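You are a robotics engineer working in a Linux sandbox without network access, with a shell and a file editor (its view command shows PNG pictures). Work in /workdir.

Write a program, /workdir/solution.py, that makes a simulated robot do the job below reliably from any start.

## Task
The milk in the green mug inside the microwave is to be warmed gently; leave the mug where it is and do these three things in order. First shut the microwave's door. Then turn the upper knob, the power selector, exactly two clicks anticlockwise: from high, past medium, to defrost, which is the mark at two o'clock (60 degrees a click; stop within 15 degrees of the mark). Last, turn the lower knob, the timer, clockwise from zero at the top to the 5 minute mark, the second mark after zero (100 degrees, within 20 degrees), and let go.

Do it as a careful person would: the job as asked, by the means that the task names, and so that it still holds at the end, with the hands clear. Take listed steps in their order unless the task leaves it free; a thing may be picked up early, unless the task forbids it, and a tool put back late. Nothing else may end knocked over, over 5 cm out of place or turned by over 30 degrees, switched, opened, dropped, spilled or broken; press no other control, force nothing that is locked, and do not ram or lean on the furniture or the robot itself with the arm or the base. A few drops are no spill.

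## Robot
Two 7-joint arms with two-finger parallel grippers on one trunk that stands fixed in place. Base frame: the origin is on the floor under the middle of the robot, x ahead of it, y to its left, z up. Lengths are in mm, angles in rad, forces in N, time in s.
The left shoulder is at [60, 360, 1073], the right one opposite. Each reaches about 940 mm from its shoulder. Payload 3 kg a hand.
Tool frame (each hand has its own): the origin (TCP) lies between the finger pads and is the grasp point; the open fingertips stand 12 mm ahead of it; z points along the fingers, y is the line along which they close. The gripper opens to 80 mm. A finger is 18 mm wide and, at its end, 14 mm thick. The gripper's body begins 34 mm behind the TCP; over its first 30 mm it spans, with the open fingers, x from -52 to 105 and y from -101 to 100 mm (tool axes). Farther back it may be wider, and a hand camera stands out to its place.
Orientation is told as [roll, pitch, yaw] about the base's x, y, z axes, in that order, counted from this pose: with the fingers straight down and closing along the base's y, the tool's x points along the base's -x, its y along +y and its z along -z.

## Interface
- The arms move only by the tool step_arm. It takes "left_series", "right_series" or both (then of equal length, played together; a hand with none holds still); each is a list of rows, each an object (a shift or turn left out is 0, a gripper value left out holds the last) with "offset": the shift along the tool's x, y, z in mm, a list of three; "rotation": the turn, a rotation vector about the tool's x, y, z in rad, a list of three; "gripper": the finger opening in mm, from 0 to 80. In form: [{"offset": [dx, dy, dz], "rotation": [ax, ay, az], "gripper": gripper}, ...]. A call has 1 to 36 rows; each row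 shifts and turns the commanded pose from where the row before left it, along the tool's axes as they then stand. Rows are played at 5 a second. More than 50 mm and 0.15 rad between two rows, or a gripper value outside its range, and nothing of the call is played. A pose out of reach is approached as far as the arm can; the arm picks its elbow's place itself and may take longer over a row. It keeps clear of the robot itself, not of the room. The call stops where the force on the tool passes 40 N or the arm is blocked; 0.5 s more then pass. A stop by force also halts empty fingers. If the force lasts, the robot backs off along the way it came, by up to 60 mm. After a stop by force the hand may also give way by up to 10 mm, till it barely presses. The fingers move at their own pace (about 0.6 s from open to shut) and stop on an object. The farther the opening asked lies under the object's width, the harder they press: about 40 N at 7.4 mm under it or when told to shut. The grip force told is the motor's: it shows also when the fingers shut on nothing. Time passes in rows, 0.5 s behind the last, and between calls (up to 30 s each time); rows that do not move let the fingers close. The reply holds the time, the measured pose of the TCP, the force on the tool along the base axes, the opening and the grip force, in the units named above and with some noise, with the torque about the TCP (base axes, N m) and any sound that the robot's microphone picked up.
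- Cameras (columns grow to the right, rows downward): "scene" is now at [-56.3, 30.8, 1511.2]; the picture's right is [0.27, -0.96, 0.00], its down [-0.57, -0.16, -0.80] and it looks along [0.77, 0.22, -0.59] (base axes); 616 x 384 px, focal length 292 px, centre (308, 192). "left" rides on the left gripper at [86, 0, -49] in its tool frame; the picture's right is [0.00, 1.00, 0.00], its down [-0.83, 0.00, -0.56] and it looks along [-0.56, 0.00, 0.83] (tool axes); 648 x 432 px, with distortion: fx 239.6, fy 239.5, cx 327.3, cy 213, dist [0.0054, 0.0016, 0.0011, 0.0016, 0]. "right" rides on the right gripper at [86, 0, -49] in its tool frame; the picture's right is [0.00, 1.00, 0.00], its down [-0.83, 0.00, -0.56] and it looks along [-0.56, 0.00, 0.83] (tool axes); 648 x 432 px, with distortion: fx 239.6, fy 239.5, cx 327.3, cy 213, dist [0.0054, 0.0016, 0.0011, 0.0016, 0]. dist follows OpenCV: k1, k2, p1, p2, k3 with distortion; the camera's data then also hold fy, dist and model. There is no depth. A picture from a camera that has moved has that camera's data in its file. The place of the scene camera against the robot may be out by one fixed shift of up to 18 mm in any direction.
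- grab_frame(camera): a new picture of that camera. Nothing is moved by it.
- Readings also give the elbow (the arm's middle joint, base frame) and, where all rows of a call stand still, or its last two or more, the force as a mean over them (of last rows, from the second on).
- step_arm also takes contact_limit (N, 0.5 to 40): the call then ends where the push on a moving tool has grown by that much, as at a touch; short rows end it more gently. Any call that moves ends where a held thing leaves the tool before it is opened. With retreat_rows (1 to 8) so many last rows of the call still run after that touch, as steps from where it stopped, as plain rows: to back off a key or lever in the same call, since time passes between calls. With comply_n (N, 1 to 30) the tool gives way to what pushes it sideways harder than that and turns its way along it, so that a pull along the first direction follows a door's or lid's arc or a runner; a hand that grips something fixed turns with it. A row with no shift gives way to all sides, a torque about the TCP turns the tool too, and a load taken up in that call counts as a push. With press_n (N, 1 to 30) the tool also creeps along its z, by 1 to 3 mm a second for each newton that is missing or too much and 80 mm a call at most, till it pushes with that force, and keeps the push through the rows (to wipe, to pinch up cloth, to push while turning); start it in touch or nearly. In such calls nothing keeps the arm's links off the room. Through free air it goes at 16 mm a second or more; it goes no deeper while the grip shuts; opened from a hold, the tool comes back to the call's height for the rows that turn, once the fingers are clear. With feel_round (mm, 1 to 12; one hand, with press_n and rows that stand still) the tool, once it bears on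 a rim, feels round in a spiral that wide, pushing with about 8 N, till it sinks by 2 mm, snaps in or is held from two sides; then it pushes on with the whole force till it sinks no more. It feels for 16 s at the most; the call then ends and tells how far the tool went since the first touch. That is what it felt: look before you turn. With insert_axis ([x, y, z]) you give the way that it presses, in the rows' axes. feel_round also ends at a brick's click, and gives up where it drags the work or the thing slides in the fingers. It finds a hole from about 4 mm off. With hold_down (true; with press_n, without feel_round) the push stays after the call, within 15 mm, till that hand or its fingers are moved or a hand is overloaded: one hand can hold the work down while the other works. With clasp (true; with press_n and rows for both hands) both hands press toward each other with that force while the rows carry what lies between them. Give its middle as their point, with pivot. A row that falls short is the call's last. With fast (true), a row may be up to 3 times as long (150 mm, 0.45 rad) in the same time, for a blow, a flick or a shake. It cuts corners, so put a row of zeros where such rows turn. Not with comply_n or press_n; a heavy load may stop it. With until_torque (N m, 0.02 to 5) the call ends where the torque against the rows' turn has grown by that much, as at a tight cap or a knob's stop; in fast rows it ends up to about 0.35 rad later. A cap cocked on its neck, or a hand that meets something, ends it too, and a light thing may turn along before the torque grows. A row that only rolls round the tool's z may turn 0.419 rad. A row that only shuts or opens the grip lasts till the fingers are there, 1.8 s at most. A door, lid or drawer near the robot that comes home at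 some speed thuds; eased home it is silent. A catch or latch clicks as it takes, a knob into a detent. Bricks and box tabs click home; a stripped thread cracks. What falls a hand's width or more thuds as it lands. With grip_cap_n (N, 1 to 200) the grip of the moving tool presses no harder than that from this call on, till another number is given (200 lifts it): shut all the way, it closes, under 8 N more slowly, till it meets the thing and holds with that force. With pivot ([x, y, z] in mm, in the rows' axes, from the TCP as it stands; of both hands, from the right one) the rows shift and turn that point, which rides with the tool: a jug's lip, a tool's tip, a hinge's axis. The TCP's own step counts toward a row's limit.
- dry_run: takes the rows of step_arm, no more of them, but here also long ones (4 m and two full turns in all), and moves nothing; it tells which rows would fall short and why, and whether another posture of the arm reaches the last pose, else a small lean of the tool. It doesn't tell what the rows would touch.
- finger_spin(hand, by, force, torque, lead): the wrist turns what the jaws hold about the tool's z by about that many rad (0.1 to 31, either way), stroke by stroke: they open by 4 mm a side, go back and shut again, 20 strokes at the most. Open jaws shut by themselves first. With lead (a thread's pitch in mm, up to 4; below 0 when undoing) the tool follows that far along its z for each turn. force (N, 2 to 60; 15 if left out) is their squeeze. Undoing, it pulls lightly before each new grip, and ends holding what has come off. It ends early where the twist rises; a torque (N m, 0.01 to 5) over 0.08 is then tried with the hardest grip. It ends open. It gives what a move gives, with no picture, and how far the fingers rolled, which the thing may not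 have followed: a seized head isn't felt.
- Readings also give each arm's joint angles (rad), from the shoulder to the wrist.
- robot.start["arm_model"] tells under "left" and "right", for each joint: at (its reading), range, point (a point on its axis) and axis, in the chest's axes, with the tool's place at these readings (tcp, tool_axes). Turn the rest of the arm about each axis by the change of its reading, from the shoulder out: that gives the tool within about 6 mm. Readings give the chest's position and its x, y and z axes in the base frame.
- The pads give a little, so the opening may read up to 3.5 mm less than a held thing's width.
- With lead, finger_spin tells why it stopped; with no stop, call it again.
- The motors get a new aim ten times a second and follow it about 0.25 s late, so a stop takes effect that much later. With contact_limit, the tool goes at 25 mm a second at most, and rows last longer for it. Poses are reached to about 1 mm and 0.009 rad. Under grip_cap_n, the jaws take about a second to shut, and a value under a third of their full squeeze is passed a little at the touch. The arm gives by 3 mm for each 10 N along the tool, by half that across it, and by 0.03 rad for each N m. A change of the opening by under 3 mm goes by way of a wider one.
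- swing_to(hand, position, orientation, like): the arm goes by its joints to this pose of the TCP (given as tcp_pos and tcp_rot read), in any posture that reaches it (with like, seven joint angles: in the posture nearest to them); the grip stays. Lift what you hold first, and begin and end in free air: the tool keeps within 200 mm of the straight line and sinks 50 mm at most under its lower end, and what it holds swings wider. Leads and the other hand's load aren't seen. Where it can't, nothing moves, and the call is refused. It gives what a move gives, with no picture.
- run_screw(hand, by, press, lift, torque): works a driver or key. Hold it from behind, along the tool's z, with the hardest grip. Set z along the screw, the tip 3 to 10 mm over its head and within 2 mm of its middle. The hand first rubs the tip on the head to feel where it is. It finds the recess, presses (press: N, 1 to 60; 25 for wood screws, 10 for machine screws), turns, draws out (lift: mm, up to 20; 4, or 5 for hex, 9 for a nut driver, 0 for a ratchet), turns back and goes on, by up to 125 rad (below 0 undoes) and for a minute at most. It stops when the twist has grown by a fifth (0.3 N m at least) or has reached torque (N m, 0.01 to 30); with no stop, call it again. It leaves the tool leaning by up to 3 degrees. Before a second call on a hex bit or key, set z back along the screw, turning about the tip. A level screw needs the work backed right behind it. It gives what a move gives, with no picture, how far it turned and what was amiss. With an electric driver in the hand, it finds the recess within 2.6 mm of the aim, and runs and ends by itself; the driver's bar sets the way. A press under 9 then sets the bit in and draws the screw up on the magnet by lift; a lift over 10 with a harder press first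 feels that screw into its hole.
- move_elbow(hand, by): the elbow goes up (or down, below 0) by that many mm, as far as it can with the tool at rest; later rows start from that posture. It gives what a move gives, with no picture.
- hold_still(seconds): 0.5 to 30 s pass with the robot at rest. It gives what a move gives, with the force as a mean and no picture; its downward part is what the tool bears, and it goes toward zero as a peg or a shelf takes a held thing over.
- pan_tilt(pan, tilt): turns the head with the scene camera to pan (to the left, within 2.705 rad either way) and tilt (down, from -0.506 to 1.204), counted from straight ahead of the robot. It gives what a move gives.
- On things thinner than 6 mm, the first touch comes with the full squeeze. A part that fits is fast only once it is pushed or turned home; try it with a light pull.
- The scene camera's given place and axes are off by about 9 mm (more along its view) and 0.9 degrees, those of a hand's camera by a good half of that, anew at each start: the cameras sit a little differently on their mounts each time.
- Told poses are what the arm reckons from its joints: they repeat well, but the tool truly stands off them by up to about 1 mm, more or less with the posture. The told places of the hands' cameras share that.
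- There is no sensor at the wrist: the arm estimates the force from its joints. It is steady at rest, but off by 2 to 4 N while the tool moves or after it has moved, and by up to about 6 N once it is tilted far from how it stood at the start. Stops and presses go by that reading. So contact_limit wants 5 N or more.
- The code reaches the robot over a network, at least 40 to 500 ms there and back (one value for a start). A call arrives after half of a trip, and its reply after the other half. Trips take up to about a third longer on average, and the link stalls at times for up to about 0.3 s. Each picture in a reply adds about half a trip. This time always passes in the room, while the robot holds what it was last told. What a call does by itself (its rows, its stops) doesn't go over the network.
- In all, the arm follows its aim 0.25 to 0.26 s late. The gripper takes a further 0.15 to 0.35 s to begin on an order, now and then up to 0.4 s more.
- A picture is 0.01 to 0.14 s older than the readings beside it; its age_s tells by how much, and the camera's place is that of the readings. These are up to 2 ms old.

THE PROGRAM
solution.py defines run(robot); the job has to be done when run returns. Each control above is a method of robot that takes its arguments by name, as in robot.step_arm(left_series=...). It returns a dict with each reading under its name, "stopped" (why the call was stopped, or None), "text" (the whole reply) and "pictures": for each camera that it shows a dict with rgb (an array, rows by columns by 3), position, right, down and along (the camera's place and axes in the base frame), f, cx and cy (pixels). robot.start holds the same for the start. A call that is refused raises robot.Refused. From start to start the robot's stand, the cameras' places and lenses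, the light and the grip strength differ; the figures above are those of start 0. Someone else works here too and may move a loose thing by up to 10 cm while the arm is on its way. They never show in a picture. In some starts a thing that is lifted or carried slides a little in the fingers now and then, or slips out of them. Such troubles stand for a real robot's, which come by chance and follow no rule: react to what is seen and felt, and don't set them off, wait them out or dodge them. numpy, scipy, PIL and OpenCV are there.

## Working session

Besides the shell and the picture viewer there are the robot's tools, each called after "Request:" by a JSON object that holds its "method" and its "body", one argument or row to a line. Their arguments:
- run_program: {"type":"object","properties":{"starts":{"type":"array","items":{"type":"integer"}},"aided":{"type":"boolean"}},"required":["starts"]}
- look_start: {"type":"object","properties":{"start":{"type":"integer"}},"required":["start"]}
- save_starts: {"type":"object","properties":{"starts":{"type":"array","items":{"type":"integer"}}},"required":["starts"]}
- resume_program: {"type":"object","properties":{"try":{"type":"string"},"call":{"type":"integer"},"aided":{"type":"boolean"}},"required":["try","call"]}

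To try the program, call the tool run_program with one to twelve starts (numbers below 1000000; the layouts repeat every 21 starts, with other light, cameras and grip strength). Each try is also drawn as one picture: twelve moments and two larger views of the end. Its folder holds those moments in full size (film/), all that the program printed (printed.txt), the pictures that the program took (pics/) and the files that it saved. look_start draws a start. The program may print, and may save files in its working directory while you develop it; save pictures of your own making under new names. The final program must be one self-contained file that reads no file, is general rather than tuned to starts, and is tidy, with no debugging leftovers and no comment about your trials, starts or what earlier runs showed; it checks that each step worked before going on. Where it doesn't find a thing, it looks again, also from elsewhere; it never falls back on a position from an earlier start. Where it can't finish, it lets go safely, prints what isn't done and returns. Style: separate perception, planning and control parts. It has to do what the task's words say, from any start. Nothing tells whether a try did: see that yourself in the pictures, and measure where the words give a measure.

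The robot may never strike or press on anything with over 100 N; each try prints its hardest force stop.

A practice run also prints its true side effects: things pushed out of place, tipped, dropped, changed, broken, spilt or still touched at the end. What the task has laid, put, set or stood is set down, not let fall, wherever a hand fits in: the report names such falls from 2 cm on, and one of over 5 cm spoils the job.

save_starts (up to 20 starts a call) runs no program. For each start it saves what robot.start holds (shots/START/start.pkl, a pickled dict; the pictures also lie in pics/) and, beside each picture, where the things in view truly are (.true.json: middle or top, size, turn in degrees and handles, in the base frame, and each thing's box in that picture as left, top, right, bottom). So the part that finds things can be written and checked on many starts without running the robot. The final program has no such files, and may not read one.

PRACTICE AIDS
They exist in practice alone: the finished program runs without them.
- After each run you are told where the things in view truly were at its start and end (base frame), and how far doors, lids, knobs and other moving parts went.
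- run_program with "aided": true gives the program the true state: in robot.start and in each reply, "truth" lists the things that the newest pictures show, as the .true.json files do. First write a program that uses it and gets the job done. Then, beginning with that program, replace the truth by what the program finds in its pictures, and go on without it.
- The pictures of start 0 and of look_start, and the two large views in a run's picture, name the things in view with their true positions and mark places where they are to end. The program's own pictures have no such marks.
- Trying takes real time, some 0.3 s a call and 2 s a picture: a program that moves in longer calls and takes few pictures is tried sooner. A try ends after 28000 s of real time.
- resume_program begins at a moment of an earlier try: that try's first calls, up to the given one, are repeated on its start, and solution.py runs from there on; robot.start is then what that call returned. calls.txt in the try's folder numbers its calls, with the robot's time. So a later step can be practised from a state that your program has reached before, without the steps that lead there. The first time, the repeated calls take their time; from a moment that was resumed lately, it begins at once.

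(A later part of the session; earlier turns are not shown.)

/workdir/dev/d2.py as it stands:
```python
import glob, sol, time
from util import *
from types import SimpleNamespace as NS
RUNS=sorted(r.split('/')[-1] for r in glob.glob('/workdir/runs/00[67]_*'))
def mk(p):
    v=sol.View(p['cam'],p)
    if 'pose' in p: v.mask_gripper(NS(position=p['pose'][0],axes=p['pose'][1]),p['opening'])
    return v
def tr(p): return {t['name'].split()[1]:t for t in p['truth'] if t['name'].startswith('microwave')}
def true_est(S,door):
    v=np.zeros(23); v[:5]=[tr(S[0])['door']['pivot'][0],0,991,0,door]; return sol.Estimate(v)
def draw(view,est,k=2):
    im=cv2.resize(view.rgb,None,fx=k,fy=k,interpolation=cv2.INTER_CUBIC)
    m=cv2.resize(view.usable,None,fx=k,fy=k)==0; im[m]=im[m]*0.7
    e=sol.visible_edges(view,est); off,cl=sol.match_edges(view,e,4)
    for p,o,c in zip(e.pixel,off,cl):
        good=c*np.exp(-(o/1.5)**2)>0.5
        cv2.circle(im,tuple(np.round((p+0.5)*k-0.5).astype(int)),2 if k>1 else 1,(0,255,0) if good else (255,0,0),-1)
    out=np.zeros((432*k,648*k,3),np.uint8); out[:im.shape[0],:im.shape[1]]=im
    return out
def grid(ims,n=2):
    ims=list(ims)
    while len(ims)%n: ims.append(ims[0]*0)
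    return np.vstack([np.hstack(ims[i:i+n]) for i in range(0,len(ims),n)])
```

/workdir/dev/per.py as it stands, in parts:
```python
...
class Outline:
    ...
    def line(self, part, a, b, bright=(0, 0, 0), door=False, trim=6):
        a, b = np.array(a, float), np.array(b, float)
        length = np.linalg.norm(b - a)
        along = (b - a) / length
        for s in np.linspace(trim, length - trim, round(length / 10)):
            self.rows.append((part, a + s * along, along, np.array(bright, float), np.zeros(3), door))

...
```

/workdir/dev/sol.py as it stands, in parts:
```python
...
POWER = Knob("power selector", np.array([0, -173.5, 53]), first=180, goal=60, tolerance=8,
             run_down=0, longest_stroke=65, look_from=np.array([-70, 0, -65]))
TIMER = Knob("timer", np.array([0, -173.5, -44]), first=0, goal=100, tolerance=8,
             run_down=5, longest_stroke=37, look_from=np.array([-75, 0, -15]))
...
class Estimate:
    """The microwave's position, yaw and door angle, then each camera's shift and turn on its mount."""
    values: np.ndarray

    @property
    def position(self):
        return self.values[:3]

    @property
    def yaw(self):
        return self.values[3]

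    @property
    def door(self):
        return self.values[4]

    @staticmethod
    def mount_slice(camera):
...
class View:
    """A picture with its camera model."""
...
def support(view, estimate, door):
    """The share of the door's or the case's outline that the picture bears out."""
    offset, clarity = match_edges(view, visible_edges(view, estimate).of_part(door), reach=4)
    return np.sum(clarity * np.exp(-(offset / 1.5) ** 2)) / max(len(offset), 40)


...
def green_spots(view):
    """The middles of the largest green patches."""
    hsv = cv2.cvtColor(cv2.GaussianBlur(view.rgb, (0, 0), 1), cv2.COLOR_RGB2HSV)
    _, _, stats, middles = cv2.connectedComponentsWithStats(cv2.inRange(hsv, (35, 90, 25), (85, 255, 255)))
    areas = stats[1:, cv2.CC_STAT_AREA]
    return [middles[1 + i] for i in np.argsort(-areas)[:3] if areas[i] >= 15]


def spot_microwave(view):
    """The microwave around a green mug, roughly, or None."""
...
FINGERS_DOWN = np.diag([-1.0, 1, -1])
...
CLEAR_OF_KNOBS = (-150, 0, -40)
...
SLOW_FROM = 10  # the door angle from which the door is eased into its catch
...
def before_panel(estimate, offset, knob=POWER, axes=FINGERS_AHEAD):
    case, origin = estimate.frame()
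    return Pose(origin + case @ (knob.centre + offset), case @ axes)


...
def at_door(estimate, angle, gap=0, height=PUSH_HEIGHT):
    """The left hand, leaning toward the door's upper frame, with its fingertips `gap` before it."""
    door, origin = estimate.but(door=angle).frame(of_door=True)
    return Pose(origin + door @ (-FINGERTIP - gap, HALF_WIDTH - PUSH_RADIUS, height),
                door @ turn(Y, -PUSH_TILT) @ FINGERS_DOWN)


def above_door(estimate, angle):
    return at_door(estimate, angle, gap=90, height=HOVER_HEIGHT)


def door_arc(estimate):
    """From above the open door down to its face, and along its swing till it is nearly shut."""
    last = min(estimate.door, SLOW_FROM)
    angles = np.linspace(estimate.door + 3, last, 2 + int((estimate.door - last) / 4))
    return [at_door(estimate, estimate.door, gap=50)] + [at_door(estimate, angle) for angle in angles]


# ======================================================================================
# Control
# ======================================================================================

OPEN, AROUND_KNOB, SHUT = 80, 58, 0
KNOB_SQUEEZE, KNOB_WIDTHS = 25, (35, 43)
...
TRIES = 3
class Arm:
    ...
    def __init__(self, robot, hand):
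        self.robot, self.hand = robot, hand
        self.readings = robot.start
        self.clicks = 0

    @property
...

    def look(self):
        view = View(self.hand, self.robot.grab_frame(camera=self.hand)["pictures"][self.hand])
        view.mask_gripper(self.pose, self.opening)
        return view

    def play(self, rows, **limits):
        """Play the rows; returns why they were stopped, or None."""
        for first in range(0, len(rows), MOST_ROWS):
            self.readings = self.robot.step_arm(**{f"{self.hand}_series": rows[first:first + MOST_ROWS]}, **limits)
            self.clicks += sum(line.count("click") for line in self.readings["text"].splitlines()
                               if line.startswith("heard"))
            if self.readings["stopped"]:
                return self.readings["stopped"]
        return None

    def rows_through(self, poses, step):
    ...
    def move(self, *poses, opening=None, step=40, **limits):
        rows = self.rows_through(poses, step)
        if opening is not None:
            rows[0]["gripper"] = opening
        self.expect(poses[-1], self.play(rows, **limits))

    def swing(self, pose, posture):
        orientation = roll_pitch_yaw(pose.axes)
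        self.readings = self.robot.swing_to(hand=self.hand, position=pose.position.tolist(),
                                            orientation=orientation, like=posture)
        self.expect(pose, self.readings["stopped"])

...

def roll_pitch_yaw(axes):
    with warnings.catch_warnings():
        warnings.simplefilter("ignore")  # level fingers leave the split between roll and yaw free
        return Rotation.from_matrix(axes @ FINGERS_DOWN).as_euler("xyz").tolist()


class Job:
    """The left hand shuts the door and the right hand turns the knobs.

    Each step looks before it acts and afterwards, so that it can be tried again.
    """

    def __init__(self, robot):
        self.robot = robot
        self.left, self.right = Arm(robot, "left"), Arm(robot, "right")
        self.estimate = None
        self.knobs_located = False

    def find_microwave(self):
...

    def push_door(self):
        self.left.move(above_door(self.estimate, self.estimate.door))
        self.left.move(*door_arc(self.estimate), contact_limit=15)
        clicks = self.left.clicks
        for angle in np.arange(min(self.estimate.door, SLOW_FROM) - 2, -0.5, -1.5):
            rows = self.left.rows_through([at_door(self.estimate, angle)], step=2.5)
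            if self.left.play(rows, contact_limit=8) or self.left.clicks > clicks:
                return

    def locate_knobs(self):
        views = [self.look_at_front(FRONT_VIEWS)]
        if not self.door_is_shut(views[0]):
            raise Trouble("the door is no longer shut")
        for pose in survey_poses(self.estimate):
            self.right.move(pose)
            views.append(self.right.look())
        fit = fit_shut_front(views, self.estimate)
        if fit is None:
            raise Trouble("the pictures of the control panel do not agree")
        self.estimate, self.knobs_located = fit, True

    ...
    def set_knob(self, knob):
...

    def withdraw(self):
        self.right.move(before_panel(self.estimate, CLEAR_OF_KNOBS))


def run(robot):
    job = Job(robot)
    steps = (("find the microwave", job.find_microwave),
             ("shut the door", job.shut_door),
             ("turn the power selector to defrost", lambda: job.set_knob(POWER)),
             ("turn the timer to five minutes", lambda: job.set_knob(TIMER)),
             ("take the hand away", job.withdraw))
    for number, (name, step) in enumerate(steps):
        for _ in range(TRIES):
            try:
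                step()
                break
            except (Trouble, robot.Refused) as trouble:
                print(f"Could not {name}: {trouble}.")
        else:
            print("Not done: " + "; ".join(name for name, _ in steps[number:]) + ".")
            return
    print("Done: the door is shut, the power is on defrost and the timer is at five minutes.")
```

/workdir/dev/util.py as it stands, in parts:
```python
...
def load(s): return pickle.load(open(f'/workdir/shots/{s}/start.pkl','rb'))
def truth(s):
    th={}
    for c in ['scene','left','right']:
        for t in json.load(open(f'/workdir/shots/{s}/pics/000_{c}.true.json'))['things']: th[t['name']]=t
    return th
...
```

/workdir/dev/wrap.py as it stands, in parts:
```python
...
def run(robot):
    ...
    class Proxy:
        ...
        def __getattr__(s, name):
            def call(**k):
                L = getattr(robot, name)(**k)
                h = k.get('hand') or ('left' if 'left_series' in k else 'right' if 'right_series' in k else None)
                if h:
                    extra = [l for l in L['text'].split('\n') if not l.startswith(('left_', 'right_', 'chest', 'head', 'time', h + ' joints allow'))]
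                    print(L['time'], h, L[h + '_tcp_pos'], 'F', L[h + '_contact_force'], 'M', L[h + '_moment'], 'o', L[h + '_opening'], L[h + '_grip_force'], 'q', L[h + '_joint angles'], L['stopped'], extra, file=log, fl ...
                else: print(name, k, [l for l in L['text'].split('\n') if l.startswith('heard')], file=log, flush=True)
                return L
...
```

```bash
cd /workdir/dev; python - <<'E'
from util import *
st=load(0); m=st['arm_model']['left']
print(m.keys() if isinstance(m,dict) else m)
print([j['range'] for j in m['joints']] if 'joints' in m else m)
E
cat kin.py | head -40
```

```text
dict_keys(['at', 'range', 'point', 'axis', 'slides', 'tcp', 'tool_axes'])
{'at': [0.47578, -0.16179, 0.10315, 1.75004, 0.01693, 1.55264, 0.57753], 'range': [[-2.86234, 2.86234], [-1.72788, 1.72788], [-2.86234, 2.86234], [0.10472, 3.03687], [-2.86234, 2.86234], [-0.57596, 3.12414], [-3.64774, 2.07694]], 'point': [[60.0, 360.0, 0.0], [60.0, 360.0, 0.0], [14.8, 383.3, 311.9], [82.9, 338.7, 325.1], [405.1, 127.1, 400.5], [405.1, 127.1, 400.5], [478.8, 79.1, 293.5]], 'axis': [[0.0, 0.0, -1.0], [0.458, 0.8889, 0.0], [0.1432, -0.0738, -0.9869], [0.546, 0.8376, 0.0166], [-0.8378, 0.5457, 0.0183], [0.5458, 0.8379, -0.0003], [0.0003, 0.0002, 1.0]], 'slides': [False, False, False, False, False, False, False], 'tcp': [478.7, 79.1, 193.5], 'tool_axes': [[-1.0, -0.0001, 0.0003], [-0.0001, 1.0, -0.0002], [-0.0003, -0.0002, -1.0]]}
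import pickle, numpy as np
from scipy.spatial.transform import Rotation as Rot
from scipy.optimize import least_squares
d=pickle.load(open('/workdir/shots/0/start.pkl','rb'))
AM=d['arm_model']; CH=np.array([0,0,1073.])
def fk(side,q,pts=False):
    m=AM[side]; R=np.eye(3); t=np.zeros(3); P=[]
    for i in range(7):
        a=np.array(m['axis'][i]);p=np.array(m['point'][i])
        P.append(R@p+t+CH)
        Ri=Rot.from_rotvec(a/np.linalg.norm(a)*(q[i]-m['at'][i])).as_matrix()
        t=R@(p-Ri@p)+t; R=R@Ri
    pos=R@np.array(m['tcp'])+t+CH; A=R@np.array(m['tool_axes']).T
    return (pos,A,np.array(P)) if pts else (pos,A)
def ik(side,pos,A,q0,w=0.02):
    rg=np.array(AM[side]['range'])
    def f(q):
        p,B=fk(side,q)
        return np.r_[(p-pos)/100,Rot.from_matrix(B@A.T).as_rotvec()*2,w*(q-q0)]
    r=least_squares(f,np.clip(q0,rg[:,0]+1e-3,rg[:,1]-1e-3),bounds=(rg[:,0],rg[:,1]))
    return r.x,np.linalg.norm(r.fun[:6])
def frame(z,x):
    z=np.array(z,float);z/=np.linalg.norm(z);x=np.array(x,float);x-=z*(x@z);x/=np.linalg.norm(x)
    return np.c_[x,np.cross(z,x),z]
if __name__=='__main__':
    np.set_printoptions(precision=2,suppress=True,linewidth=200)
    rng=np.random.default_rng(0)
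    for side in ['right','left']:
      rg=np.array(AM[side]['range'])
      for pos in [(702,-174,947),(550,-174,1000)]:
        A=frame([1,0,0],[0,0,1]); sols=[]
        for k in range(40):
            q,e=ik(side,np.array(pos),A,rng.uniform(rg[:,0],rg[:,1]),0.002)
            if e<0.01:
                mar=np.minimum(q-rg[:,0],rg[:,1]-q).min()
                sols.append((mar,q))
        sols.sort(key=lambda s:-s[0])
        print(side,pos)
        for mar,q in sols[:12]:
            print(' ',round(mar,2),q,fk(side,q,True)[2][[3,4]].round().tolist())
```

```bash
cd /workdir/dev; cat > t7.py <<'E'
from d2 import *
import sys
for s in range(int(sys.argv[1]),40,2):
    st=load(s); v=sol.View('scene',st['pictures']['scene'])
    th=truth(s); x0=th['microwave door']['pivot'][0]
    sp=sol.green_spots(v)
    hsv=cv2.cvtColor(cv2.GaussianBlur(v.rgb,(0,0),1),cv2.COLOR_RGB2HSV); m=cv2.inRange(hsv,(35,90,25),(85,255,255))>0
    e=sol.spot_microwave(v)
    print(s,len(sp),m.sum(),np.median(hsv[m],axis=0) if m.any() else '',None if e is None else ((e.values[:5]-[x0,0,991,0,70]).round(),round(sol.support(v,e,False),2)))
E
python t7.py 0 > /tmp/a.txt & python t7.py 1 > /tmp/b.txt; wait; sort -n /tmp/a.txt /tmp/b.txt
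```

```text
0 1 393 [ 51. 142.  66.] (array([  9.,  11., -12.,   1.,  -1.]), np.float64(0.72))
1 1 219 [ 48. 151.  58.] (array([-4.,  1., -8., -0., -1.]), np.float64(0.7))
2 1 279 [ 50. 150.  52.] (array([-2., 12., -6.,  0., -0.]), np.float64(0.77))
3 1 246 [ 49. 151.  76.] (array([  3.,  -1., -15.,  -1.,  -1.]), np.float64(0.78))
4 1 363 [ 48. 152.  67.] (array([ 8., 10., -2.,  0., -0.]), np.float64(0.75))
5 1 400 [ 47.  152.5  68.5] (array([  2.,  -2., -17.,  -0.,  -1.]), np.float64(0.77))
6 1 353 [ 50. 155.  64.] (array([ -1.,   5., -11.,  -0.,  -0.]), np.float64(0.77))
7 1 217 [ 48. 158.  49.] (array([  8., -12., -12.,  -1.,  -0.]), np.float64(0.76))
8 1 237 [ 48. 166.  50.] (array([-7., -2., -2., -1., -1.]), np.float64(0.8))
9 1 432 [ 46. 163.  73.] (array([-2.,  0., -8., -0., -0.]), np.float64(0.67))
10 1 304 [ 46.5 161.   83. ] (array([ -6.,   3., -15.,  -0.,  -1.]), np.float64(0.77))
11 1 333 [ 49. 140.  79.] (array([-18.,  -4.,  -3.,   0.,  -0.]), np.float64(0.74))
12 1 313 [ 45. 157.  68.] (array([-3., 11.,  4.,  1., -0.]), np.float64(0.84))
13 1 277 [ 54. 149.  40.] (array([-8.,  9., -9., -1., -1.]), np.float64(0.72))
14 1 443 [ 49. 153.  56.] (array([ 1.,  0.,  3.,  0., -0.]), np.float64(0.74))
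15 1 430 [ 48. 150.  68.] (array([  9., -19.,  -8.,  -1.,  -0.]), np.float64(0.76))
16 1 378 [ 48. 162.  55.] (array([ 12.,  -3., -12.,  -0.,  -0.]), np.float64(0.76))
17 1 486 [ 49. 159.  51.] (array([ -2., -11., -18.,  -1.,  -0.]), np.float64(0.73))
18 1 209 [ 46. 159.  70.] (array([  3., -19., -19.,  -1.,  -0.]), np.float64(0.68))
19 1 436 [ 50. 148.  71.] (array([-11.,   8.,  -8.,   0.,  -0.]), np.float64(0.71))
20 1 479 [ 49. 154.  56.] (array([-16.,  12.,   2.,  -0.,  -0.]), np.float64(0.8))
21 1 284 [ 51. 146.  52.] (array([18.,  9., -8.,  0., -1.]), np.float64(0.75))
22 1 232 [ 45.  146.   83.5] (array([-12.,   7.,   2.,   0.,  -0.]), np.float64(0.74))
23 1 338 [ 49. 153.  53.] (array([ 12.,  18., -11.,   1.,  -1.]), np.float64(0.71))
24 1 264 [ 47. 164.  50.] (array([11., -0., -4., -1., -0.]), np.float64(0.72))
25 1 273 [ 51. 143.  52.] (array([-3.,  5., -5., -0., -0.]), np.float64(0.77))
26 1 396 [ 48. 150.  71.] (array([-16.,   5.,  20.,   0.,  -1.]), np.float64(0.77))
27 1 395 [ 47. 154.  66.] (array([  4.,  -7., -23.,  -1.,  -1.]), np.float64(0.74))
28 1 214 [ 45.5 156.   70. ] (array([ 11., -13., -17.,  -1.,  -0.]), np.float64(0.76))
29 1 236 [ 48. 152.  67.] (array([  9.,   7., -22.,   1.,  -0.]), np.float64(0.73))
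30 1 302 [ 45.5 152.   82. ] (array([ 8.,  8., -8.,  1., -0.]), np.float64(0.75))
31 1 431 [ 47. 159.  64.] (array([  6.,  12., -19.,   0.,  -0.]), np.float64(0.69))
32 1 457 [ 46. 170.  44.] (array([ 0., -4., 11.,  0., -0.]), np.float64(0.7))
33 1 420 [ 48. 159.  57.] (array([ 16.,   1., -16.,  -0.,  -0.]), np.float64(0.78))
34 1 360 [ 52. 144.  59.] (array([  2.,  17., -19.,   0.,  -1.]), np.float64(0.73))
35 1 262 [ 49. 149.  51.] (array([-6., -8.,  1., -1., -0.]), np.float64(0.76))
36 1 416 [ 51. 159.  55.] (array([-5., -2., -9., -0., -0.]), np.float64(0.8))
37 1 199 [ 47. 150.  70.] (array([ 10.,   3., -15.,  -0.,  -0.]), np.float64(0.79))
38 1 414 [ 48. 156.  64.] (array([  5., -13., -13.,  -0.,  -0.]), np.float64(0.77))
39 1 314 [ 49. 153.  59.] (array([ 12.,   4., -14.,  -0.,  -0.]), np.float64(0.8))
```

```bash
cd /workdir/dev; python - <<'E'
s=open('sol.py').read()

s=s.replace('''    return [at_door(estimate, estimate.door, gap=50)] + [at_door(estimate, angle) for angle in angles]
''','''    return [at_door(estimate, estimate.door, gap=50)] + [at_door(estimate, angle) for angle in angles]


def door_nudges(estimate):
    """Short steps over the rest of the door's swing."""
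    first = min(estimate.door, SLOW_FROM)
    return [at_door(estimate, angle) for angle in np.linspace(first, 0, 2 + int(abs(first) / 1.5))[1:]]
''')
old=s[s.index("    def push_door"):s.index("    def locate_knobs")]
s=s.replace(old,'''    def push_door(self):
        """Swing the door nearly shut, then nudge it till its catch takes it or it bears on the case."""
        self.left.move(above_door(self.estimate, self.estimate.door))
        self.left.move(*door_arc(self.estimate), contact_limit=15)
        for pose in door_nudges(self.estimate):
            stopped = self.left.play(self.left.rows_through([pose], step=2.5), contact_limit=8)
            if stopped or self.left.heard_click:
                return

''')
s=s.replace('''        self.readings = robot.start
        self.clicks = 0
''','''        self.readings = robot.start
''')
s=s.replace('''            self.clicks += sum(line.count("click") for line in self.readings["text"].splitlines()
                               if line.startswith("heard"))
''','')
s=s.replace('''    def look(self):
        view = View(self.hand''','''    @property
    def heard_click(self):
        return any(line.startswith("heard") and "click" in line for line in self.readings["text"].splitlines())

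    def look(self):
        view = View(self.hand''')
# roll_pitch_yaw belongs with Pose
old=s[s.index("def roll_pitch_yaw"):s.index("class Job")]
s=s.replace(old,'')
s=s.replace('''        orientation = roll_pitch_yaw(pose.axes)
''','''        with warnings.catch_warnings():
            warnings.simplefilter("ignore")  # level fingers leave the split between roll and yaw free
            orientation = Rotation.from_matrix(pose.axes @ FINGERS_DOWN).as_euler("xyz").tolist()
''')
old=s[s.index("    def withdraw"):]
s=s.replace(old,'''    def withdraw(self):
        self.right.move(before_panel(self.estimate, CLEAR_OF_KNOBS))

    def attempt(self, name, step):
        """Try a step till it works, a few times at the most; returns whether it did."""
        for _ in range(TRIES):
            try:
                step()
                return True
            except (Trouble, self.robot.Refused) as trouble:
                print(f"Could not {name}: {trouble}.")
        return False


def run(robot):
    job = Job(robot)
    steps = {"find the microwave": job.find_microwave,
             "shut the door": job.shut_door,
             "turn the power selector to defrost": lambda: job.set_knob(POWER),
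             "turn the timer to five minutes": lambda: job.set_knob(TIMER),
             "take the hand away": job.withdraw}
    for number, (name, step) in enumerate(steps.items()):
        if not job.attempt(name, step):
            print("Not done: " + "; ".join(list(steps)[number:]) + ".")
            return
    print("Done: the door is shut, the power is on defrost and the timer is at five minutes.")
''')
s=s.replace('''    Each step looks before it acts and afterwards, so that it can be tried again.
''','''    Each step looks before it acts and afterwards, and lets go and backs off whatever happens,
    so that it can be tried again or given up safely.
''')
open('sol.py','w').write(s)
w=open('wrap.py').read()
w=w.replace("'q', L[h + '_joint angles'],","'q', L[h + '_joint angles'], 'E', L[h + '_elbow'],")
open('wrap.py','w').write(w)
E
cat sol.py wrap.py > ../solution.py; python -c "import sol"; sed -n '/^# Control/,$p' sol.py
```

```text
# Control
# ======================================================================================

OPEN, AROUND_KNOB, SHUT = 80, 58, 0
KNOB_SQUEEZE, KNOB_WIDTHS = 25, (35, 43)
MOST_ROWS = 36
TRIES = 3


class Arm:
    """One arm with its hand camera."""

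    def __init__(self, robot, hand):
        self.robot, self.hand = robot, hand
        self.readings = robot.start

    @property
    def pose(self):
        axes = Rotation.from_euler("xyz", self.readings[f"{self.hand}_tcp_rot"]).as_matrix() @ FINGERS_DOWN
        return Pose(np.array(self.readings[f"{self.hand}_tcp_pos"], float), axes)

    @property
    def opening(self):
        return self.readings[f"{self.hand}_opening"]

    @property
    def heard_click(self):
        return any(line.startswith("heard") and "click" in line for line in self.readings["text"].splitlines())

    def look(self):
        view = View(self.hand, self.robot.grab_frame(camera=self.hand)["pictures"][self.hand])
        view.mask_gripper(self.pose, self.opening)
        return view

    def play(self, rows, **limits):
        """Play the rows; returns why they were stopped, or None."""
        for first in range(0, len(rows), MOST_ROWS):
            self.readings = self.robot.step_arm(**{f"{self.hand}_series": rows[first:first + MOST_ROWS]}, **limits)
            if self.readings["stopped"]:
                return self.readings["stopped"]
        return None

    def rows_through(self, poses, step):
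        rows, here = [], self.pose
        for goal in poses:
            shift = goal.position - here.position
            rotation = Rotation.from_matrix(here.axes.T @ goal.axes).as_rotvec()
            count = max(1, int(np.ceil(max(np.linalg.norm(shift) / step, np.linalg.norm(rotation) / 0.13))))
            for i in range(count):
                axes = here.axes @ Rotation.from_rotvec(rotation * i / count).as_matrix()
                rows.append({"offset": (shift @ axes / count).tolist(), "rotation": (rotation / count).tolist()})
            here = goal
        return rows

    def move(self, *poses, opening=None, step=40, **limits):
        rows = self.rows_through(poses, step)
        if opening is not None:
            rows[0]["gripper"] = opening
        self.expect(poses[-1], self.play(rows, **limits))

    def swing(self, pose, posture):
        with warnings.catch_warnings():
            warnings.simplefilter("ignore")  # level fingers leave the split between roll and yaw free
            orientation = Rotation.from_matrix(pose.axes @ FINGERS_DOWN).as_euler("xyz").tolist()
        self.readings = self.robot.swing_to(hand=self.hand, position=pose.position.tolist(),
                                            orientation=orientation, like=posture)
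        self.expect(pose, self.readings["stopped"])

    def expect(self, pose, stopped):
        if stopped:
            raise Trouble(f"the {self.hand} hand was stopped: {stopped}")
        twist = Rotation.from_matrix(self.pose.axes.T @ pose.axes).magnitude()
        if np.linalg.norm(self.pose.position - pose.position) > 6 or twist > 0.06:
            raise Trouble(f"the {self.hand} hand fell short of its aim")

    def roll(self, degrees):
        count = int(np.ceil(abs(degrees) / 5))
        stopped = self.play([{"rotation": [0, 0, float(np.radians(degrees) / count)]}] * count + [{}] * 2)
        if stopped:
            raise Trouble(f"the {self.hand} hand was stopped while turning: {stopped}")

    def set_opening(self, opening, **limits):
        self.play([{"gripper": opening}, {}, {}], **limits)

    def back_off(self, distance):
        self.play([{"offset": [0, 0, -distance / 3]}] * 3)

    def rest(self):
        here, rest = self.pose, REST[self.hand]
        self.move(Pose(np.r_[here.position[:2], rest.position[2]], here.axes), rest)


class Job:
    """The left hand shuts the door and the right hand turns the knobs.

    Each step looks before it acts and afterwards, and lets go and backs off whatever happens,
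    so that it can be tried again or given up safely.
    """

    def __init__(self, robot):
        self.robot = robot
        self.left, self.right = Arm(robot, "left"), Arm(robot, "right")
        self.estimate = None
        self.knobs_located = False

    def find_microwave(self):
        self.left.rest()
        self.right.rest()
        for view in self.look_around():
            self.estimate = spot_microwave(view)
            if self.estimate is not None:
                self.right.swing(before_panel(self.estimate, OVERVIEWS[0]), FINGERS_AHEAD_POSTURE)
                return
        raise Trouble("no microwave with a green mug in it is in sight")

    def look_around(self):
        for pan, tilt in HEAD_TURNS:
            self.robot.pan_tilt(pan=pan, tilt=tilt)
            yield View("scene", self.robot.grab_frame(camera="scene")["pictures"]["scene"])
        yield self.right.look()
        yield self.left.look()

    def look_at_front(self, places):
        """Bring the estimate up to date from the first of these places that gives a good view."""
        for place in places:
            self.right.move(before_panel(self.estimate, place), opening=OPEN)
            view = self.right.look()
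            fit = locate_nearby(view, self.estimate)
            if fit is not None:
                self.estimate = fit
                return view
        raise Trouble("the microwave's front cannot be made out")

    def door_is_shut(self, view):
        return abs(self.estimate.door) < 1.2 and support(view, self.estimate, door=True) > GOOD_SUPPORT

    def shut_door(self):
        views = [self.look_at_front(OVERVIEWS), self.look_at_front(FRONT_VIEWS)]
        if self.door_is_shut(views[-1]):
            return
        views.append(self.left.look())
        self.estimate = fit_door(views, self.estimate)
        self.right.move(before_panel(self.estimate, OUT_OF_THE_WAY))
        try:
            self.measure_door(views)
            self.push_door()
        finally:
            self.left.back_off(90)
            self.left.rest()
        if not self.door_is_shut(self.look_at_front(FRONT_VIEWS)):
            raise Trouble("the door is not seen to be shut")

    def measure_door(self, views):
        for aside in (0, 12):
            self.left.move(above_door(self.estimate, self.estimate.door + aside), opening=SHUT)
            views = [*views, self.left.look()]
            self.estimate = fit_door(views, self.estimate)
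            if support(views[-1], self.estimate, door=True) > GOOD_SUPPORT:
                return
        raise Trouble("the door cannot be made out")

    def push_door(self):
        """Swing the door nearly shut, then nudge it till its catch takes it or it bears on the case."""
        self.left.move(above_door(self.estimate, self.estimate.door))
        self.left.move(*door_arc(self.estimate), contact_limit=15)
        for pose in door_nudges(self.estimate):
            stopped = self.left.play(self.left.rows_through([pose], step=2.5), contact_limit=8)
            if stopped or self.left.heard_click:
                return

    def locate_knobs(self):
        views = [self.look_at_front(FRONT_VIEWS)]
        if not self.door_is_shut(views[0]):
            raise Trouble("the door is no longer shut")
        for pose in survey_poses(self.estimate):
            self.right.move(pose)
            views.append(self.right.look())
        fit = fit_shut_front(views, self.estimate)
        if fit is None:
            raise Trouble("the pictures of the control panel do not agree")
        self.estimate, self.knobs_located = fit, True

    def read_knob(self, knob):
        for aside in ((0, 0, 0), (-25, 0, 15), (-15, -15, 10)):
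            self.right.move(before_panel(self.estimate, knob.look_from + aside, knob), opening=OPEN)
            angle = knob_angle(self.right.look(), self.estimate, knob)
            if angle is not None:
                return angle
        raise Trouble(f"the {knob.name} cannot be read")

    def set_knob(self, knob):
        if not self.knobs_located:
            self.locate_knobs()
        self.knobs_located = False  # till this knob has borne the measurement out
        angle = self.read_knob(knob)
        if abs(angle - knob.goal) > knob.tolerance:
            self.turn_knob(knob, *strokes(knob, angle))
            angle = self.read_knob(knob)
        if abs(angle - knob.goal) > knob.tolerance:
            raise Trouble(f"the {knob.name} stands at {angle:.0f} degrees, not at {knob.goal}")
        self.knobs_located = True
        print(f"The {knob.name} stands at {angle:.0f} degrees.")

    def turn_knob(self, knob, count, stroke):
        self.right.move(at_knob(self.estimate, knob, KNOB_STANDOFF, -stroke / 2), opening=AROUND_KNOB)
        try:
            for _ in range(count):
                self.right.move(at_knob(self.estimate, knob, KNOB_GRIP, -stroke / 2), step=5, contact_limit=8)
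                self.right.set_opening(SHUT, grip_cap_n=KNOB_SQUEEZE)
                if not KNOB_WIDTHS[0] < self.right.opening < KNOB_WIDTHS[1]:
                    raise Trouble(f"the fingers did not close on the {knob.name}")
                self.right.roll(stroke)
                self.right.set_opening(AROUND_KNOB)
        finally:
            if self.right.opening < AROUND_KNOB - 5:
                self.right.set_opening(AROUND_KNOB)
            self.right.back_off(KNOB_STANDOFF - KNOB_GRIP)

    def withdraw(self):
        self.right.move(before_panel(self.estimate, CLEAR_OF_KNOBS))

    def attempt(self, name, step):
        """Try a step till it works, a few times at the most; returns whether it did."""
        for _ in range(TRIES):
            try:
                step()
                return True
            except (Trouble, self.robot.Refused) as trouble:
                print(f"Could not {name}: {trouble}.")
        return False


def run(robot):
    job = Job(robot)
    steps = {"find the microwave": job.find_microwave,
             "shut the door": job.shut_door,
             "turn the power selector to defrost": lambda: job.set_knob(POWER),
             "turn the timer to five minutes": lambda: job.set_knob(TIMER),
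             "take the hand away": job.withdraw}
    for number, (name, step) in enumerate(steps.items()):
        if not job.attempt(name, step):
            print("Not done: " + "; ".join(list(steps)[number:]) + ".")
            return
    print("Done: the door is shut, the power is on defrost and the timer is at five minutes.")
```

Request:
{"method": "run_program", "body": {
  "starts": [103,104,105,106,107,108,109,110,111,112,113,114]
}}

```text
start 103: the program ran to its end; ended at 157 s after 67 calls; force stops 0; side effects: none; picture: runs/009_start103/film.png
truly, at the start (base frame, mm): microwave door middle [565.0, 156.0, 991.0], turned to 70.0 degrees (shut 0.0, open 100.0); microwave power dial middle [708.0, -173.0, 1044.0], turned to 180.0 degrees (shut 0.0, open 180.0); microwave timer dial middle [708.0, -173.0, 947.0], turned to 0.0 degrees (shut 0.0, open 300.0)
truly, at the end (base frame, mm): microwave door middle [736.0, 56.0, 991.0], turned to -0.0 degrees (shut 0.0, open 100.0); microwave power dial middle [708.0, -173.0, 1044.0], turned to 60.0 degrees (shut 0.0, open 180.0); microwave timer dial middle [708.0, -173.0, 947.0], turned to 106.6 degrees (shut 0.0, open 300.0); mug middle [917.0, 56.0, 949.0], turned 30.0 degrees; microwave turntable middle [902.0, 48.0, 898.0], turned to 839.5 degrees (shut 0.0, open 90.0); teaspoon middle [620.0, 450.0, 917.0], turned -80.0 degrees
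truly, parts that move: microwave door turns from 0 (shut) to 100 (open) degrees: 70 at the start, -0 to 70 on the way, -0 at the end; microwave power dial turns from 0 (shut) to 180 (open) degrees: 180 at the start, 60 to 180 on the way, 60 at the end; microwave timer dial turns from 0 (shut) to 300 (open) degrees: 0 at the start, 0 to 107.4 on the way, 106.6 at the end; microwave turntable turns from 0 (shut) to 90 (open) degrees: 0 at the start, 0 to 839.5 on the way, 839.5 at the end
The power selector stands at 60 degrees.
The timer stands at 106 degrees.
Done: the door is shut, the power is on defrost and the timer is at five minutes.

start 104: the program ran to its end; ended at 177 s after 67 calls; force stops 0; side effects: none; picture: runs/009_start104/film.png
truly, at the start (base frame, mm): microwave door middle [565.0, 156.0, 991.0], turned to 70.0 degrees (shut 0.0, open 100.0); microwave power dial middle [708.0, -173.0, 1044.0], turned to 180.0 degrees (shut 0.0, open 180.0); microwave timer dial middle [708.0, -173.0, 947.0], turned to 0.0 degrees (shut 0.0, open 300.0)
truly, at the end (base frame, mm): microwave door middle [736.0, 56.0, 991.0], turned to -0.0 degrees (shut 0.0, open 100.0); microwave power dial middle [708.0, -173.0, 1044.0], turned to 60.1 degrees (shut 0.0, open 180.0); microwave timer dial middle [708.0, -173.0, 947.0], turned to 106.0 degrees (shut 0.0, open 300.0); mug middle [891.0, 62.0, 949.0], turned 126.0 degrees; microwave turntable middle [901.0, 48.0, 898.0], turned to 935.6 degrees (shut 0.0, open 90.0); teaspoon middle [620.0, 450.0, 917.0], turned -80.0 degrees
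truly, parts that move: microwave door turns from 0 (shut) to 100 (open) degrees: 70 at the start, -0 to 70 on the way, -0 at the end; microwave power dial turns from 0 (shut) to 180 (open) degrees: 180 at the start, 60.1 to 180 on the way, 60.1 at the end; microwave timer dial turns from 0 (shut) to 300 (open) degrees: 0 at the start, 0 to 107.1 on the way, 106 at the end; microwave turntable turns from 0 (shut) to 90 (open) degrees: 0 at the start, 0 to 935.6 on the way, 935.6 at the end
The power selector stands at 60 degrees.
The timer stands at 105 degrees.
Done: the door is shut, the power is on defrost and the timer is at five minutes.

start 105: the program did not end by itself; ended at 72 s after 24 calls; force stops 0; side effects: none; picture: runs/009_start105/film.png
truly, at the start (base frame, mm): microwave door middle [565.0, 156.0, 991.0], turned to 70.0 degrees (shut 0.0, open 100.0); microwave power dial middle [708.0, -173.0, 1044.0], turned to 180.0 degrees (shut 0.0, open 180.0); microwave timer dial middle [708.0, -173.0, 947.0], turned to 0.0 degrees (shut 0.0, open 300.0); teaspoon middle [620.0, 450.0, 917.0], turned -80.0 degrees; mug middle [902.0, 30.0, 949.0], turned -90.0 degrees
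truly, at the end (base frame, mm): microwave door middle [736.0, 56.0, 991.0], turned to -0.0 degrees (shut 0.0, open 100.0); microwave power dial middle [708.0, -173.0, 1044.0], turned to 180.0 degrees (shut 0.0, open 180.0); microwave timer dial middle [708.0, -173.0, 947.0], turned to 0.0 degrees (shut 0.0, open 300.0); teaspoon middle [620.0, 450.0, 917.0], turned -80.0 degrees
truly, parts that move: microwave door turns from 0 (shut) to 100 (open) degrees: 70 at the start, -0 to 70 on the way, -0 at the end; microwave power dial turns from 0 (shut) to 180 (open) degrees: 180 at the start, 180 to 180 on the way, 180 at the end; microwave timer dial turns from 0 (shut) to 300 (open) degrees: 0 at the start, 0 to 0 on the way, 0 at the end; microwave turntable turns from 0 (shut) to 90 (open) degrees: 0 at the start, 0 to 0 on the way, 0 at the end

start 106: the program did not end by itself; ended at 77 s after 24 calls; force stops 0; side effects: none; picture: runs/009_start106/film.png
truly, at the start (base frame, mm): microwave door middle [615.0, 156.0, 991.0], turned to 70.0 degrees (shut 0.0, open 100.0); microwave power dial middle [758.0, -174.0, 1044.0], turned to 180.0 degrees (shut 0.0, open 180.0); microwave timer dial middle [758.0, -174.0, 947.0], turned to 0.0 degrees (shut 0.0, open 300.0); teaspoon middle [670.0, 450.0, 917.0], turned -80.0 degrees
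truly, at the end (base frame, mm): microwave door middle [786.0, 56.0, 991.0], turned to -0.0 degrees (shut 0.0, open 100.0); microwave power dial middle [758.0, -174.0, 1044.0], turned to 180.0 degrees (shut 0.0, open 180.0); microwave timer dial middle [758.0, -174.0, 947.0], turned to 0.0 degrees (shut 0.0, open 300.0)
truly, parts that move: microwave door turns from 0 (shut) to 100 (open) degrees: 70 at the start, -0 to 70 on the way, -0 at the end; microwave power dial turns from 0 (shut) to 180 (open) degrees: 180 at the start, 180 to 180 on the way, 180 at the end; microwave timer dial turns from 0 (shut) to 300 (open) degrees: 0 at the start, 0 to 0 on the way, 0 at the end; microwave turntable turns from 0 (shut) to 90 (open) degrees: 0 at the start, 0 to 0 on the way, 0 at the end

start 107: the program did not end by itself; ended at 29 s after 9 calls; force stops 0; side effects: none; picture: runs/009_start107/film.png
truly, at the start (base frame, mm): microwave door middle [565.0, 156.0, 991.0], turned to 70.0 degrees (shut 0.0, open 100.0); microwave power dial middle [708.0, -173.0, 1044.0], turned to 180.0 degrees (shut 0.0, open 180.0); microwave timer dial middle [708.0, -173.0, 947.0], turned to 0.0 degrees (shut 0.0, open 300.0)
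truly, at the end (base frame, mm): microwave door middle [565.0, 156.0, 991.0], turned to 70.0 degrees (shut 0.0, open 100.0); microwave power dial middle [708.0, -173.0, 1044.0], turned to 180.0 degrees (shut 0.0, open 180.0); microwave timer dial middle [708.0, -173.0, 947.0], turned to 0.0 degrees (shut 0.0, open 300.0); teaspoon middle [620.0, 450.0, 917.0], turned -80.0 degrees
truly, parts that move: microwave door turns from 0 (shut) to 100 (open) degrees: 70 at the start, 70 to 70 on the way, 70 at the end; microwave power dial turns from 0 (shut) to 180 (open) degrees: 180 at the start, 180 to 180 on the way, 180 at the end; microwave timer dial turns from 0 (shut) to 300 (open) degrees: 0 at the start, 0 to 0 on the way, 0 at the end

start 108: the program ran to its end; ended at 161 s after 67 calls; force stops 0; side effects: none; picture: runs/009_start108/film.png
truly, at the start (base frame, mm): microwave door middle [565.0, 156.0, 991.0], turned to 70.0 degrees (shut 0.0, open 100.0); microwave power dial middle [708.0, -173.0, 1044.0], turned to 180.0 degrees (shut 0.0, open 180.0); microwave timer dial middle [708.0, -173.0, 947.0], turned to 0.0 degrees (shut 0.0, open 300.0)
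truly, at the end (base frame, mm): microwave door middle [736.0, 56.0, 991.0], turned to -0.0 degrees (shut 0.0, open 100.0); microwave power dial middle [708.0, -173.0, 1044.0], turned to 59.8 degrees (shut 0.0, open 180.0); microwave timer dial middle [708.0, -173.0, 947.0], turned to 101.3 degrees (shut 0.0, open 300.0); mug middle [912.0, 33.0, 949.0], turned -54.0 degrees; microwave turntable middle [902.0, 48.0, 898.0], turned to 756.4 degrees (shut 0.0, open 90.0); teaspoon middle [620.0, 450.0, 917.0], turned -80.0 degrees
truly, parts that move: microwave door turns from 0 (shut) to 100 (open) degrees: 70 at the start, -0 to 70 on the way, -0 at the end; microwave power dial turns from 0 (shut) to 180 (open) degrees: 180 at the start, 59.6 to 180 on the way, 59.8 at the end; microwave timer dial turns from 0 (shut) to 300 (open) degrees: 0 at the start, 0 to 102.2 on the way, 101.3 at the end; microwave turntable turns from 0 (shut) to 90 (open) degrees: 0 at the start, 0 to 756.4 on the way, 756.4 at the end
The power selector stands at 60 degrees.
The timer stands at 101 degrees.
Done: the door is shut, the power is on defrost and the timer is at five minutes.

start 109: the program ran to its end; ended at 169 s after 67 calls; force stops 0; side effects: none; picture: runs/009_start109/film.png
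truly, at the start (base frame, mm): microwave door middle [615.0, 156.0, 991.0], turned to 70.0 degrees (shut 0.0, open 100.0); microwave power dial middle [758.0, -174.0, 1044.0], turned to 180.0 degrees (shut 0.0, open 180.0); microwave timer dial middle [758.0, -174.0, 947.0], turned to 0.0 degrees (shut 0.0, open 300.0); teaspoon middle [670.0, 450.0, 917.0], turned -80.0 degrees
truly, at the end (base frame, mm): microwave door middle [786.0, 56.0, 991.0], turned to -0.0 degrees (shut 0.0, open 100.0); microwave power dial middle [758.0, -174.0, 1044.0], turned to 59.8 degrees (shut 0.0, open 180.0); microwave timer dial middle [758.0, -174.0, 947.0], turned to 105.8 degrees (shut 0.0, open 300.0); mug middle [957.0, 64.0, 949.0], turned 73.0 degrees; microwave turntable middle [952.0, 47.0, 898.0], turned to 883.1 degrees (shut 0.0, open 90.0)
truly, parts that move: microwave door turns from 0 (shut) to 100 (open) degrees: 70 at the start, -0 to 70 on the way, -0 at the end; microwave power dial turns from 0 (shut) to 180 (open) degrees: 180 at the start, 59.8 to 180 on the way, 59.8 at the end; microwave timer dial turns from 0 (shut) to 300 (open) degrees: 0 at the start, 0 to 106.8 on the way, 105.8 at the end; microwave turntable turns from 0 (shut) to 90 (open) degrees: 0 at the start, 0 to 883.1 on the way, 883.1 at the end
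The power selector stands at 60 degrees.
The timer stands at 105 degrees.
Done: the door is shut, the power is on defrost and the timer is at five minutes.

start 110: the program ran to its end; ended at 163 s after 67 calls; force stops 0; side effects: none; picture: runs/009_start110/film.png
truly, at the start (base frame, mm): microwave door middle [565.0, 156.0, 991.0], turned to 70.0 degrees (shut 0.0, open 100.0); microwave power dial middle [708.0, -173.0, 1044.0], turned to 180.0 degrees (shut 0.0, open 180.0); microwave timer dial middle [708.0, -173.0, 947.0], turned to 0.0 degrees (shut 0.0, open 300.0); teaspoon middle [620.0, 450.0, 917.0], turned -80.0 degrees; mug middle [902.0, 30.0, 949.0], turned -90.0 degrees; kettle switch middle [863.0, 413.0, 948.0], turned to 0.0 degrees (shut 0.0, open 14.0); microwave turntable middle [902.0, 48.0, 898.0], turned to 0.0 degrees (shut 0.0, open 90.0)
truly, at the end (base frame, mm): microwave door middle [736.0, 56.0, 991.0], turned to -0.0 degrees (shut 0.0, open 100.0); microwave power dial middle [708.0, -173.0, 1044.0], turned to 60.6 degrees (shut 0.0, open 180.0); microwave timer dial middle [708.0, -173.0, 947.0], turned to 105.1 degrees (shut 0.0, open 300.0); mug middle [918.0, 40.0, 949.0], turned -26.0 degrees; microwave turntable middle [902.0, 48.0, 898.0], turned to 784.1 degrees (shut 0.0, open 90.0); teaspoon middle [620.0, 450.0, 917.0], turned -80.0 degrees
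truly, parts that move: microwave door turns from 0 (shut) to 100 (open) degrees: 70 at the start, -0 to 70 on the way, -0 at the end; microwave power dial turns from 0 (shut) to 180 (open) degrees: 180 at the start, 60.6 to 180 on the way, 60.6 at the end; microwave timer dial turns from 0 (shut) to 300 (open) degrees: 0 at the start, 0 to 106 on the way, 105.1 at the end; kettle switch turns from 0 (shut) to 14 (open) degrees: 0 at the start, 0 to 0 on the way, 0 at the end; microwave turntable turns from 0 (shut) to 90 (open) degrees: 0 at the start, 0 to 784.1 on the way, 784.1 at the end
The power selector stands at 61 degrees.
The timer stands at 104 degrees.
Done: the door is shut, the power is on defrost and the timer is at five minutes.

start 111: the program ran to its end; ended at 171 s after 67 calls; force stops 0; side effects: none; picture: runs/009_start111/film.png
truly, at the start (base frame, mm): microwave door middle [565.0, 156.0, 991.0], turned to 70.0 degrees (shut 0.0, open 100.0); microwave power dial middle [708.0, -174.0, 1044.0], turned to 180.0 degrees (shut 0.0, open 180.0); microwave timer dial middle [708.0, -174.0, 947.0], turned to 0.0 degrees (shut 0.0, open 300.0); teaspoon middle [620.0, 450.0, 917.0], turned -80.0 degrees
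truly, at the end (base frame, mm): microwave door middle [736.0, 56.0, 991.0], turned to -0.0 degrees (shut 0.0, open 100.0); microwave power dial middle [708.0, -174.0, 1044.0], turned to 60.1 degrees (shut 0.0, open 180.0); microwave timer dial middle [708.0, -174.0, 947.0], turned to 102.3 degrees (shut 0.0, open 300.0); mug middle [910.0, 63.0, 949.0], turned 63.0 degrees; microwave turntable middle [902.0, 47.0, 898.0], turned to 872.9 degrees (shut 0.0, open 90.0); teaspoon middle [620.0, 450.0, 917.0], turned -80.0 degrees
truly, parts that move: microwave door turns from 0 (shut) to 100 (open) degrees: 70 at the start, -0 to 70 on the way, -0 at the end; microwave power dial turns from 0 (shut) to 180 (open) degrees: 180 at the start, 60.1 to 180 on the way, 60.1 at the end; microwave timer dial turns from 0 (shut) to 300 (open) degrees: 0 at the start, 0 to 103.3 on the way, 102.3 at the end; microwave turntable turns from 0 (shut) to 90 (open) degrees: 0 at the start, 0 to 872.9 on the way, 872.9 at the end
The power selector stands at 60 degrees.
The timer stands at 101 degrees.
Done: the door is shut, the power is on defrost and the timer is at five minutes.

start 112: the program ran to its end; ended at 173 s after 67 calls; force stops 0; side effects: none; picture: runs/009_start112/film.png
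truly, at the start (base frame, mm): microwave door middle [615.0, 156.0, 991.0], turned to 70.0 degrees (shut 0.0, open 100.0); microwave power dial middle [758.0, -173.0, 1044.0], turned to 180.0 degrees (shut 0.0, open 180.0); microwave timer dial middle [758.0, -173.0, 947.0], turned to 0.0 degrees (shut 0.0, open 300.0); teaspoon middle [670.0, 450.0, 917.0], turned -80.0 degrees
truly, at the end (base frame, mm): microwave door middle [786.0, 56.0, 991.0], turned to -0.0 degrees (shut 0.0, open 100.0); microwave power dial middle [758.0, -173.0, 1044.0], turned to 60.2 degrees (shut 0.0, open 180.0); microwave timer dial middle [758.0, -173.0, 947.0], turned to 102.8 degrees (shut 0.0, open 300.0); mug middle [948.0, 65.0, 949.0], turned 102.0 degrees; microwave turntable middle [952.0, 48.0, 898.0], turned to 912.1 degrees (shut 0.0, open 90.0)
truly, parts that move: microwave door turns from 0 (shut) to 100 (open) degrees: 70 at the start, -0 to 70 on the way, -0 at the end; microwave power dial turns from 0 (shut) to 180 (open) degrees: 180 at the start, 60.1 to 180 on the way, 60.2 at the end; microwave timer dial turns from 0 (shut) to 300 (open) degrees: 0 at the start, 0 to 103.8 on the way, 102.8 at the end; microwave turntable turns from 0 (shut) to 90 (open) degrees: 0 at the start, 0 to 912.1 on the way, 912.1 at the end
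The power selector stands at 60 degrees.
The timer stands at 102 degrees.
Done: the door is shut, the power is on defrost and the timer is at five minutes.

start 113: the program ran to its end; ended at 160 s after 67 calls; force stops 0; side effects: none; picture: runs/009_start113/film.png
truly, at the start (base frame, mm): microwave door middle [565.0, 156.0, 991.0], turned to 70.0 degrees (shut 0.0, open 100.0); microwave power dial middle [708.0, -174.0, 1044.0], turned to 180.0 degrees (shut 0.0, open 180.0); microwave timer dial middle [708.0, -174.0, 947.0], turned to 0.0 degrees (shut 0.0, open 300.0); mug middle [902.0, 29.0, 949.0], turned -90.0 degrees; microwave turntable middle [902.0, 47.0, 898.0], turned to 0.0 degrees (shut 0.0, open 90.0); teaspoon middle [620.0, 450.0, 917.0], turned -80.0 degrees
truly, at the end (base frame, mm): microwave door middle [736.0, 56.0, 991.0], turned to -0.0 degrees (shut 0.0, open 100.0); microwave power dial middle [708.0, -174.0, 1044.0], turned to 59.8 degrees (shut 0.0, open 180.0); microwave timer dial middle [708.0, -174.0, 947.0], turned to 101.7 degrees (shut 0.0, open 300.0); mug middle [919.0, 52.0, 949.0], turned 14.0 degrees; microwave turntable middle [902.0, 47.0, 898.0], turned to 823.7 degrees (shut 0.0, open 90.0); teaspoon middle [620.0, 450.0, 917.0], turned -80.0 degrees
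truly, parts that move: microwave door turns from 0 (shut) to 100 (open) degrees: 70 at the start, -0 to 70 on the way, -0 at the end; microwave power dial turns from 0 (shut) to 180 (open) degrees: 180 at the start, 59.8 to 180 on the way, 59.8 at the end; microwave timer dial turns from 0 (shut) to 300 (open) degrees: 0 at the start, 0 to 102.8 on the way, 101.7 at the end; microwave turntable turns from 0 (shut) to 90 (open) degrees: 0 at the start, 0 to 823.7 on the way, 823.7 at the end
The power selector stands at 60 degrees.
The timer stands at 102 degrees.
Done: the door is shut, the power is on defrost and the timer is at five minutes.

start 114: the program ran to its end; ended at 162 s after 67 calls; force stops 0; side effects: none; picture: runs/009_start114/film.png
truly, at the start (base frame, mm): microwave door middle [565.0, 156.0, 991.0], turned to 70.0 degrees (shut 0.0, open 100.0); microwave power dial middle [708.0, -173.0, 1044.0], turned to 180.0 degrees (shut 0.0, open 180.0); microwave timer dial middle [708.0, -173.0, 947.0], turned to 0.0 degrees (shut 0.0, open 300.0)
truly, at the end (base frame, mm): microwave door middle [736.0, 56.0, 991.0], turned to -0.0 degrees (shut 0.0, open 100.0); microwave power dial middle [708.0, -173.0, 1044.0], turned to 59.9 degrees (shut 0.0, open 180.0); microwave timer dial middle [708.0, -173.0, 947.0], turned to 103.1 degrees (shut 0.0, open 300.0); mug middle [918.0, 41.0, 949.0], turned -23.0 degrees; microwave turntable middle [902.0, 48.0, 898.0], turned to 787.1 degrees (shut 0.0, open 90.0); teaspoon middle [620.0, 450.0, 917.0], turned -80.0 degrees
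truly, parts that move: microwave door turns from 0 (shut) to 100 (open) degrees: 70 at the start, -0 to 70 on the way, -0 at the end; microwave power dial turns from 0 (shut) to 180 (open) degrees: 180 at the start, 59.9 to 180 on the way, 59.9 at the end; microwave timer dial turns from 0 (shut) to 300 (open) degrees: 0 at the start, 0 to 104 on the way, 103.1 at the end; microwave turntable turns from 0 (shut) to 90 (open) degrees: 0 at the start, 0 to 787.1 on the way, 787.1 at the end
The power selector stands at 60 degrees.
The timer stands at 103 degrees.
Done: the door is shut, the power is on defrost and the timer is at five minutes.
```

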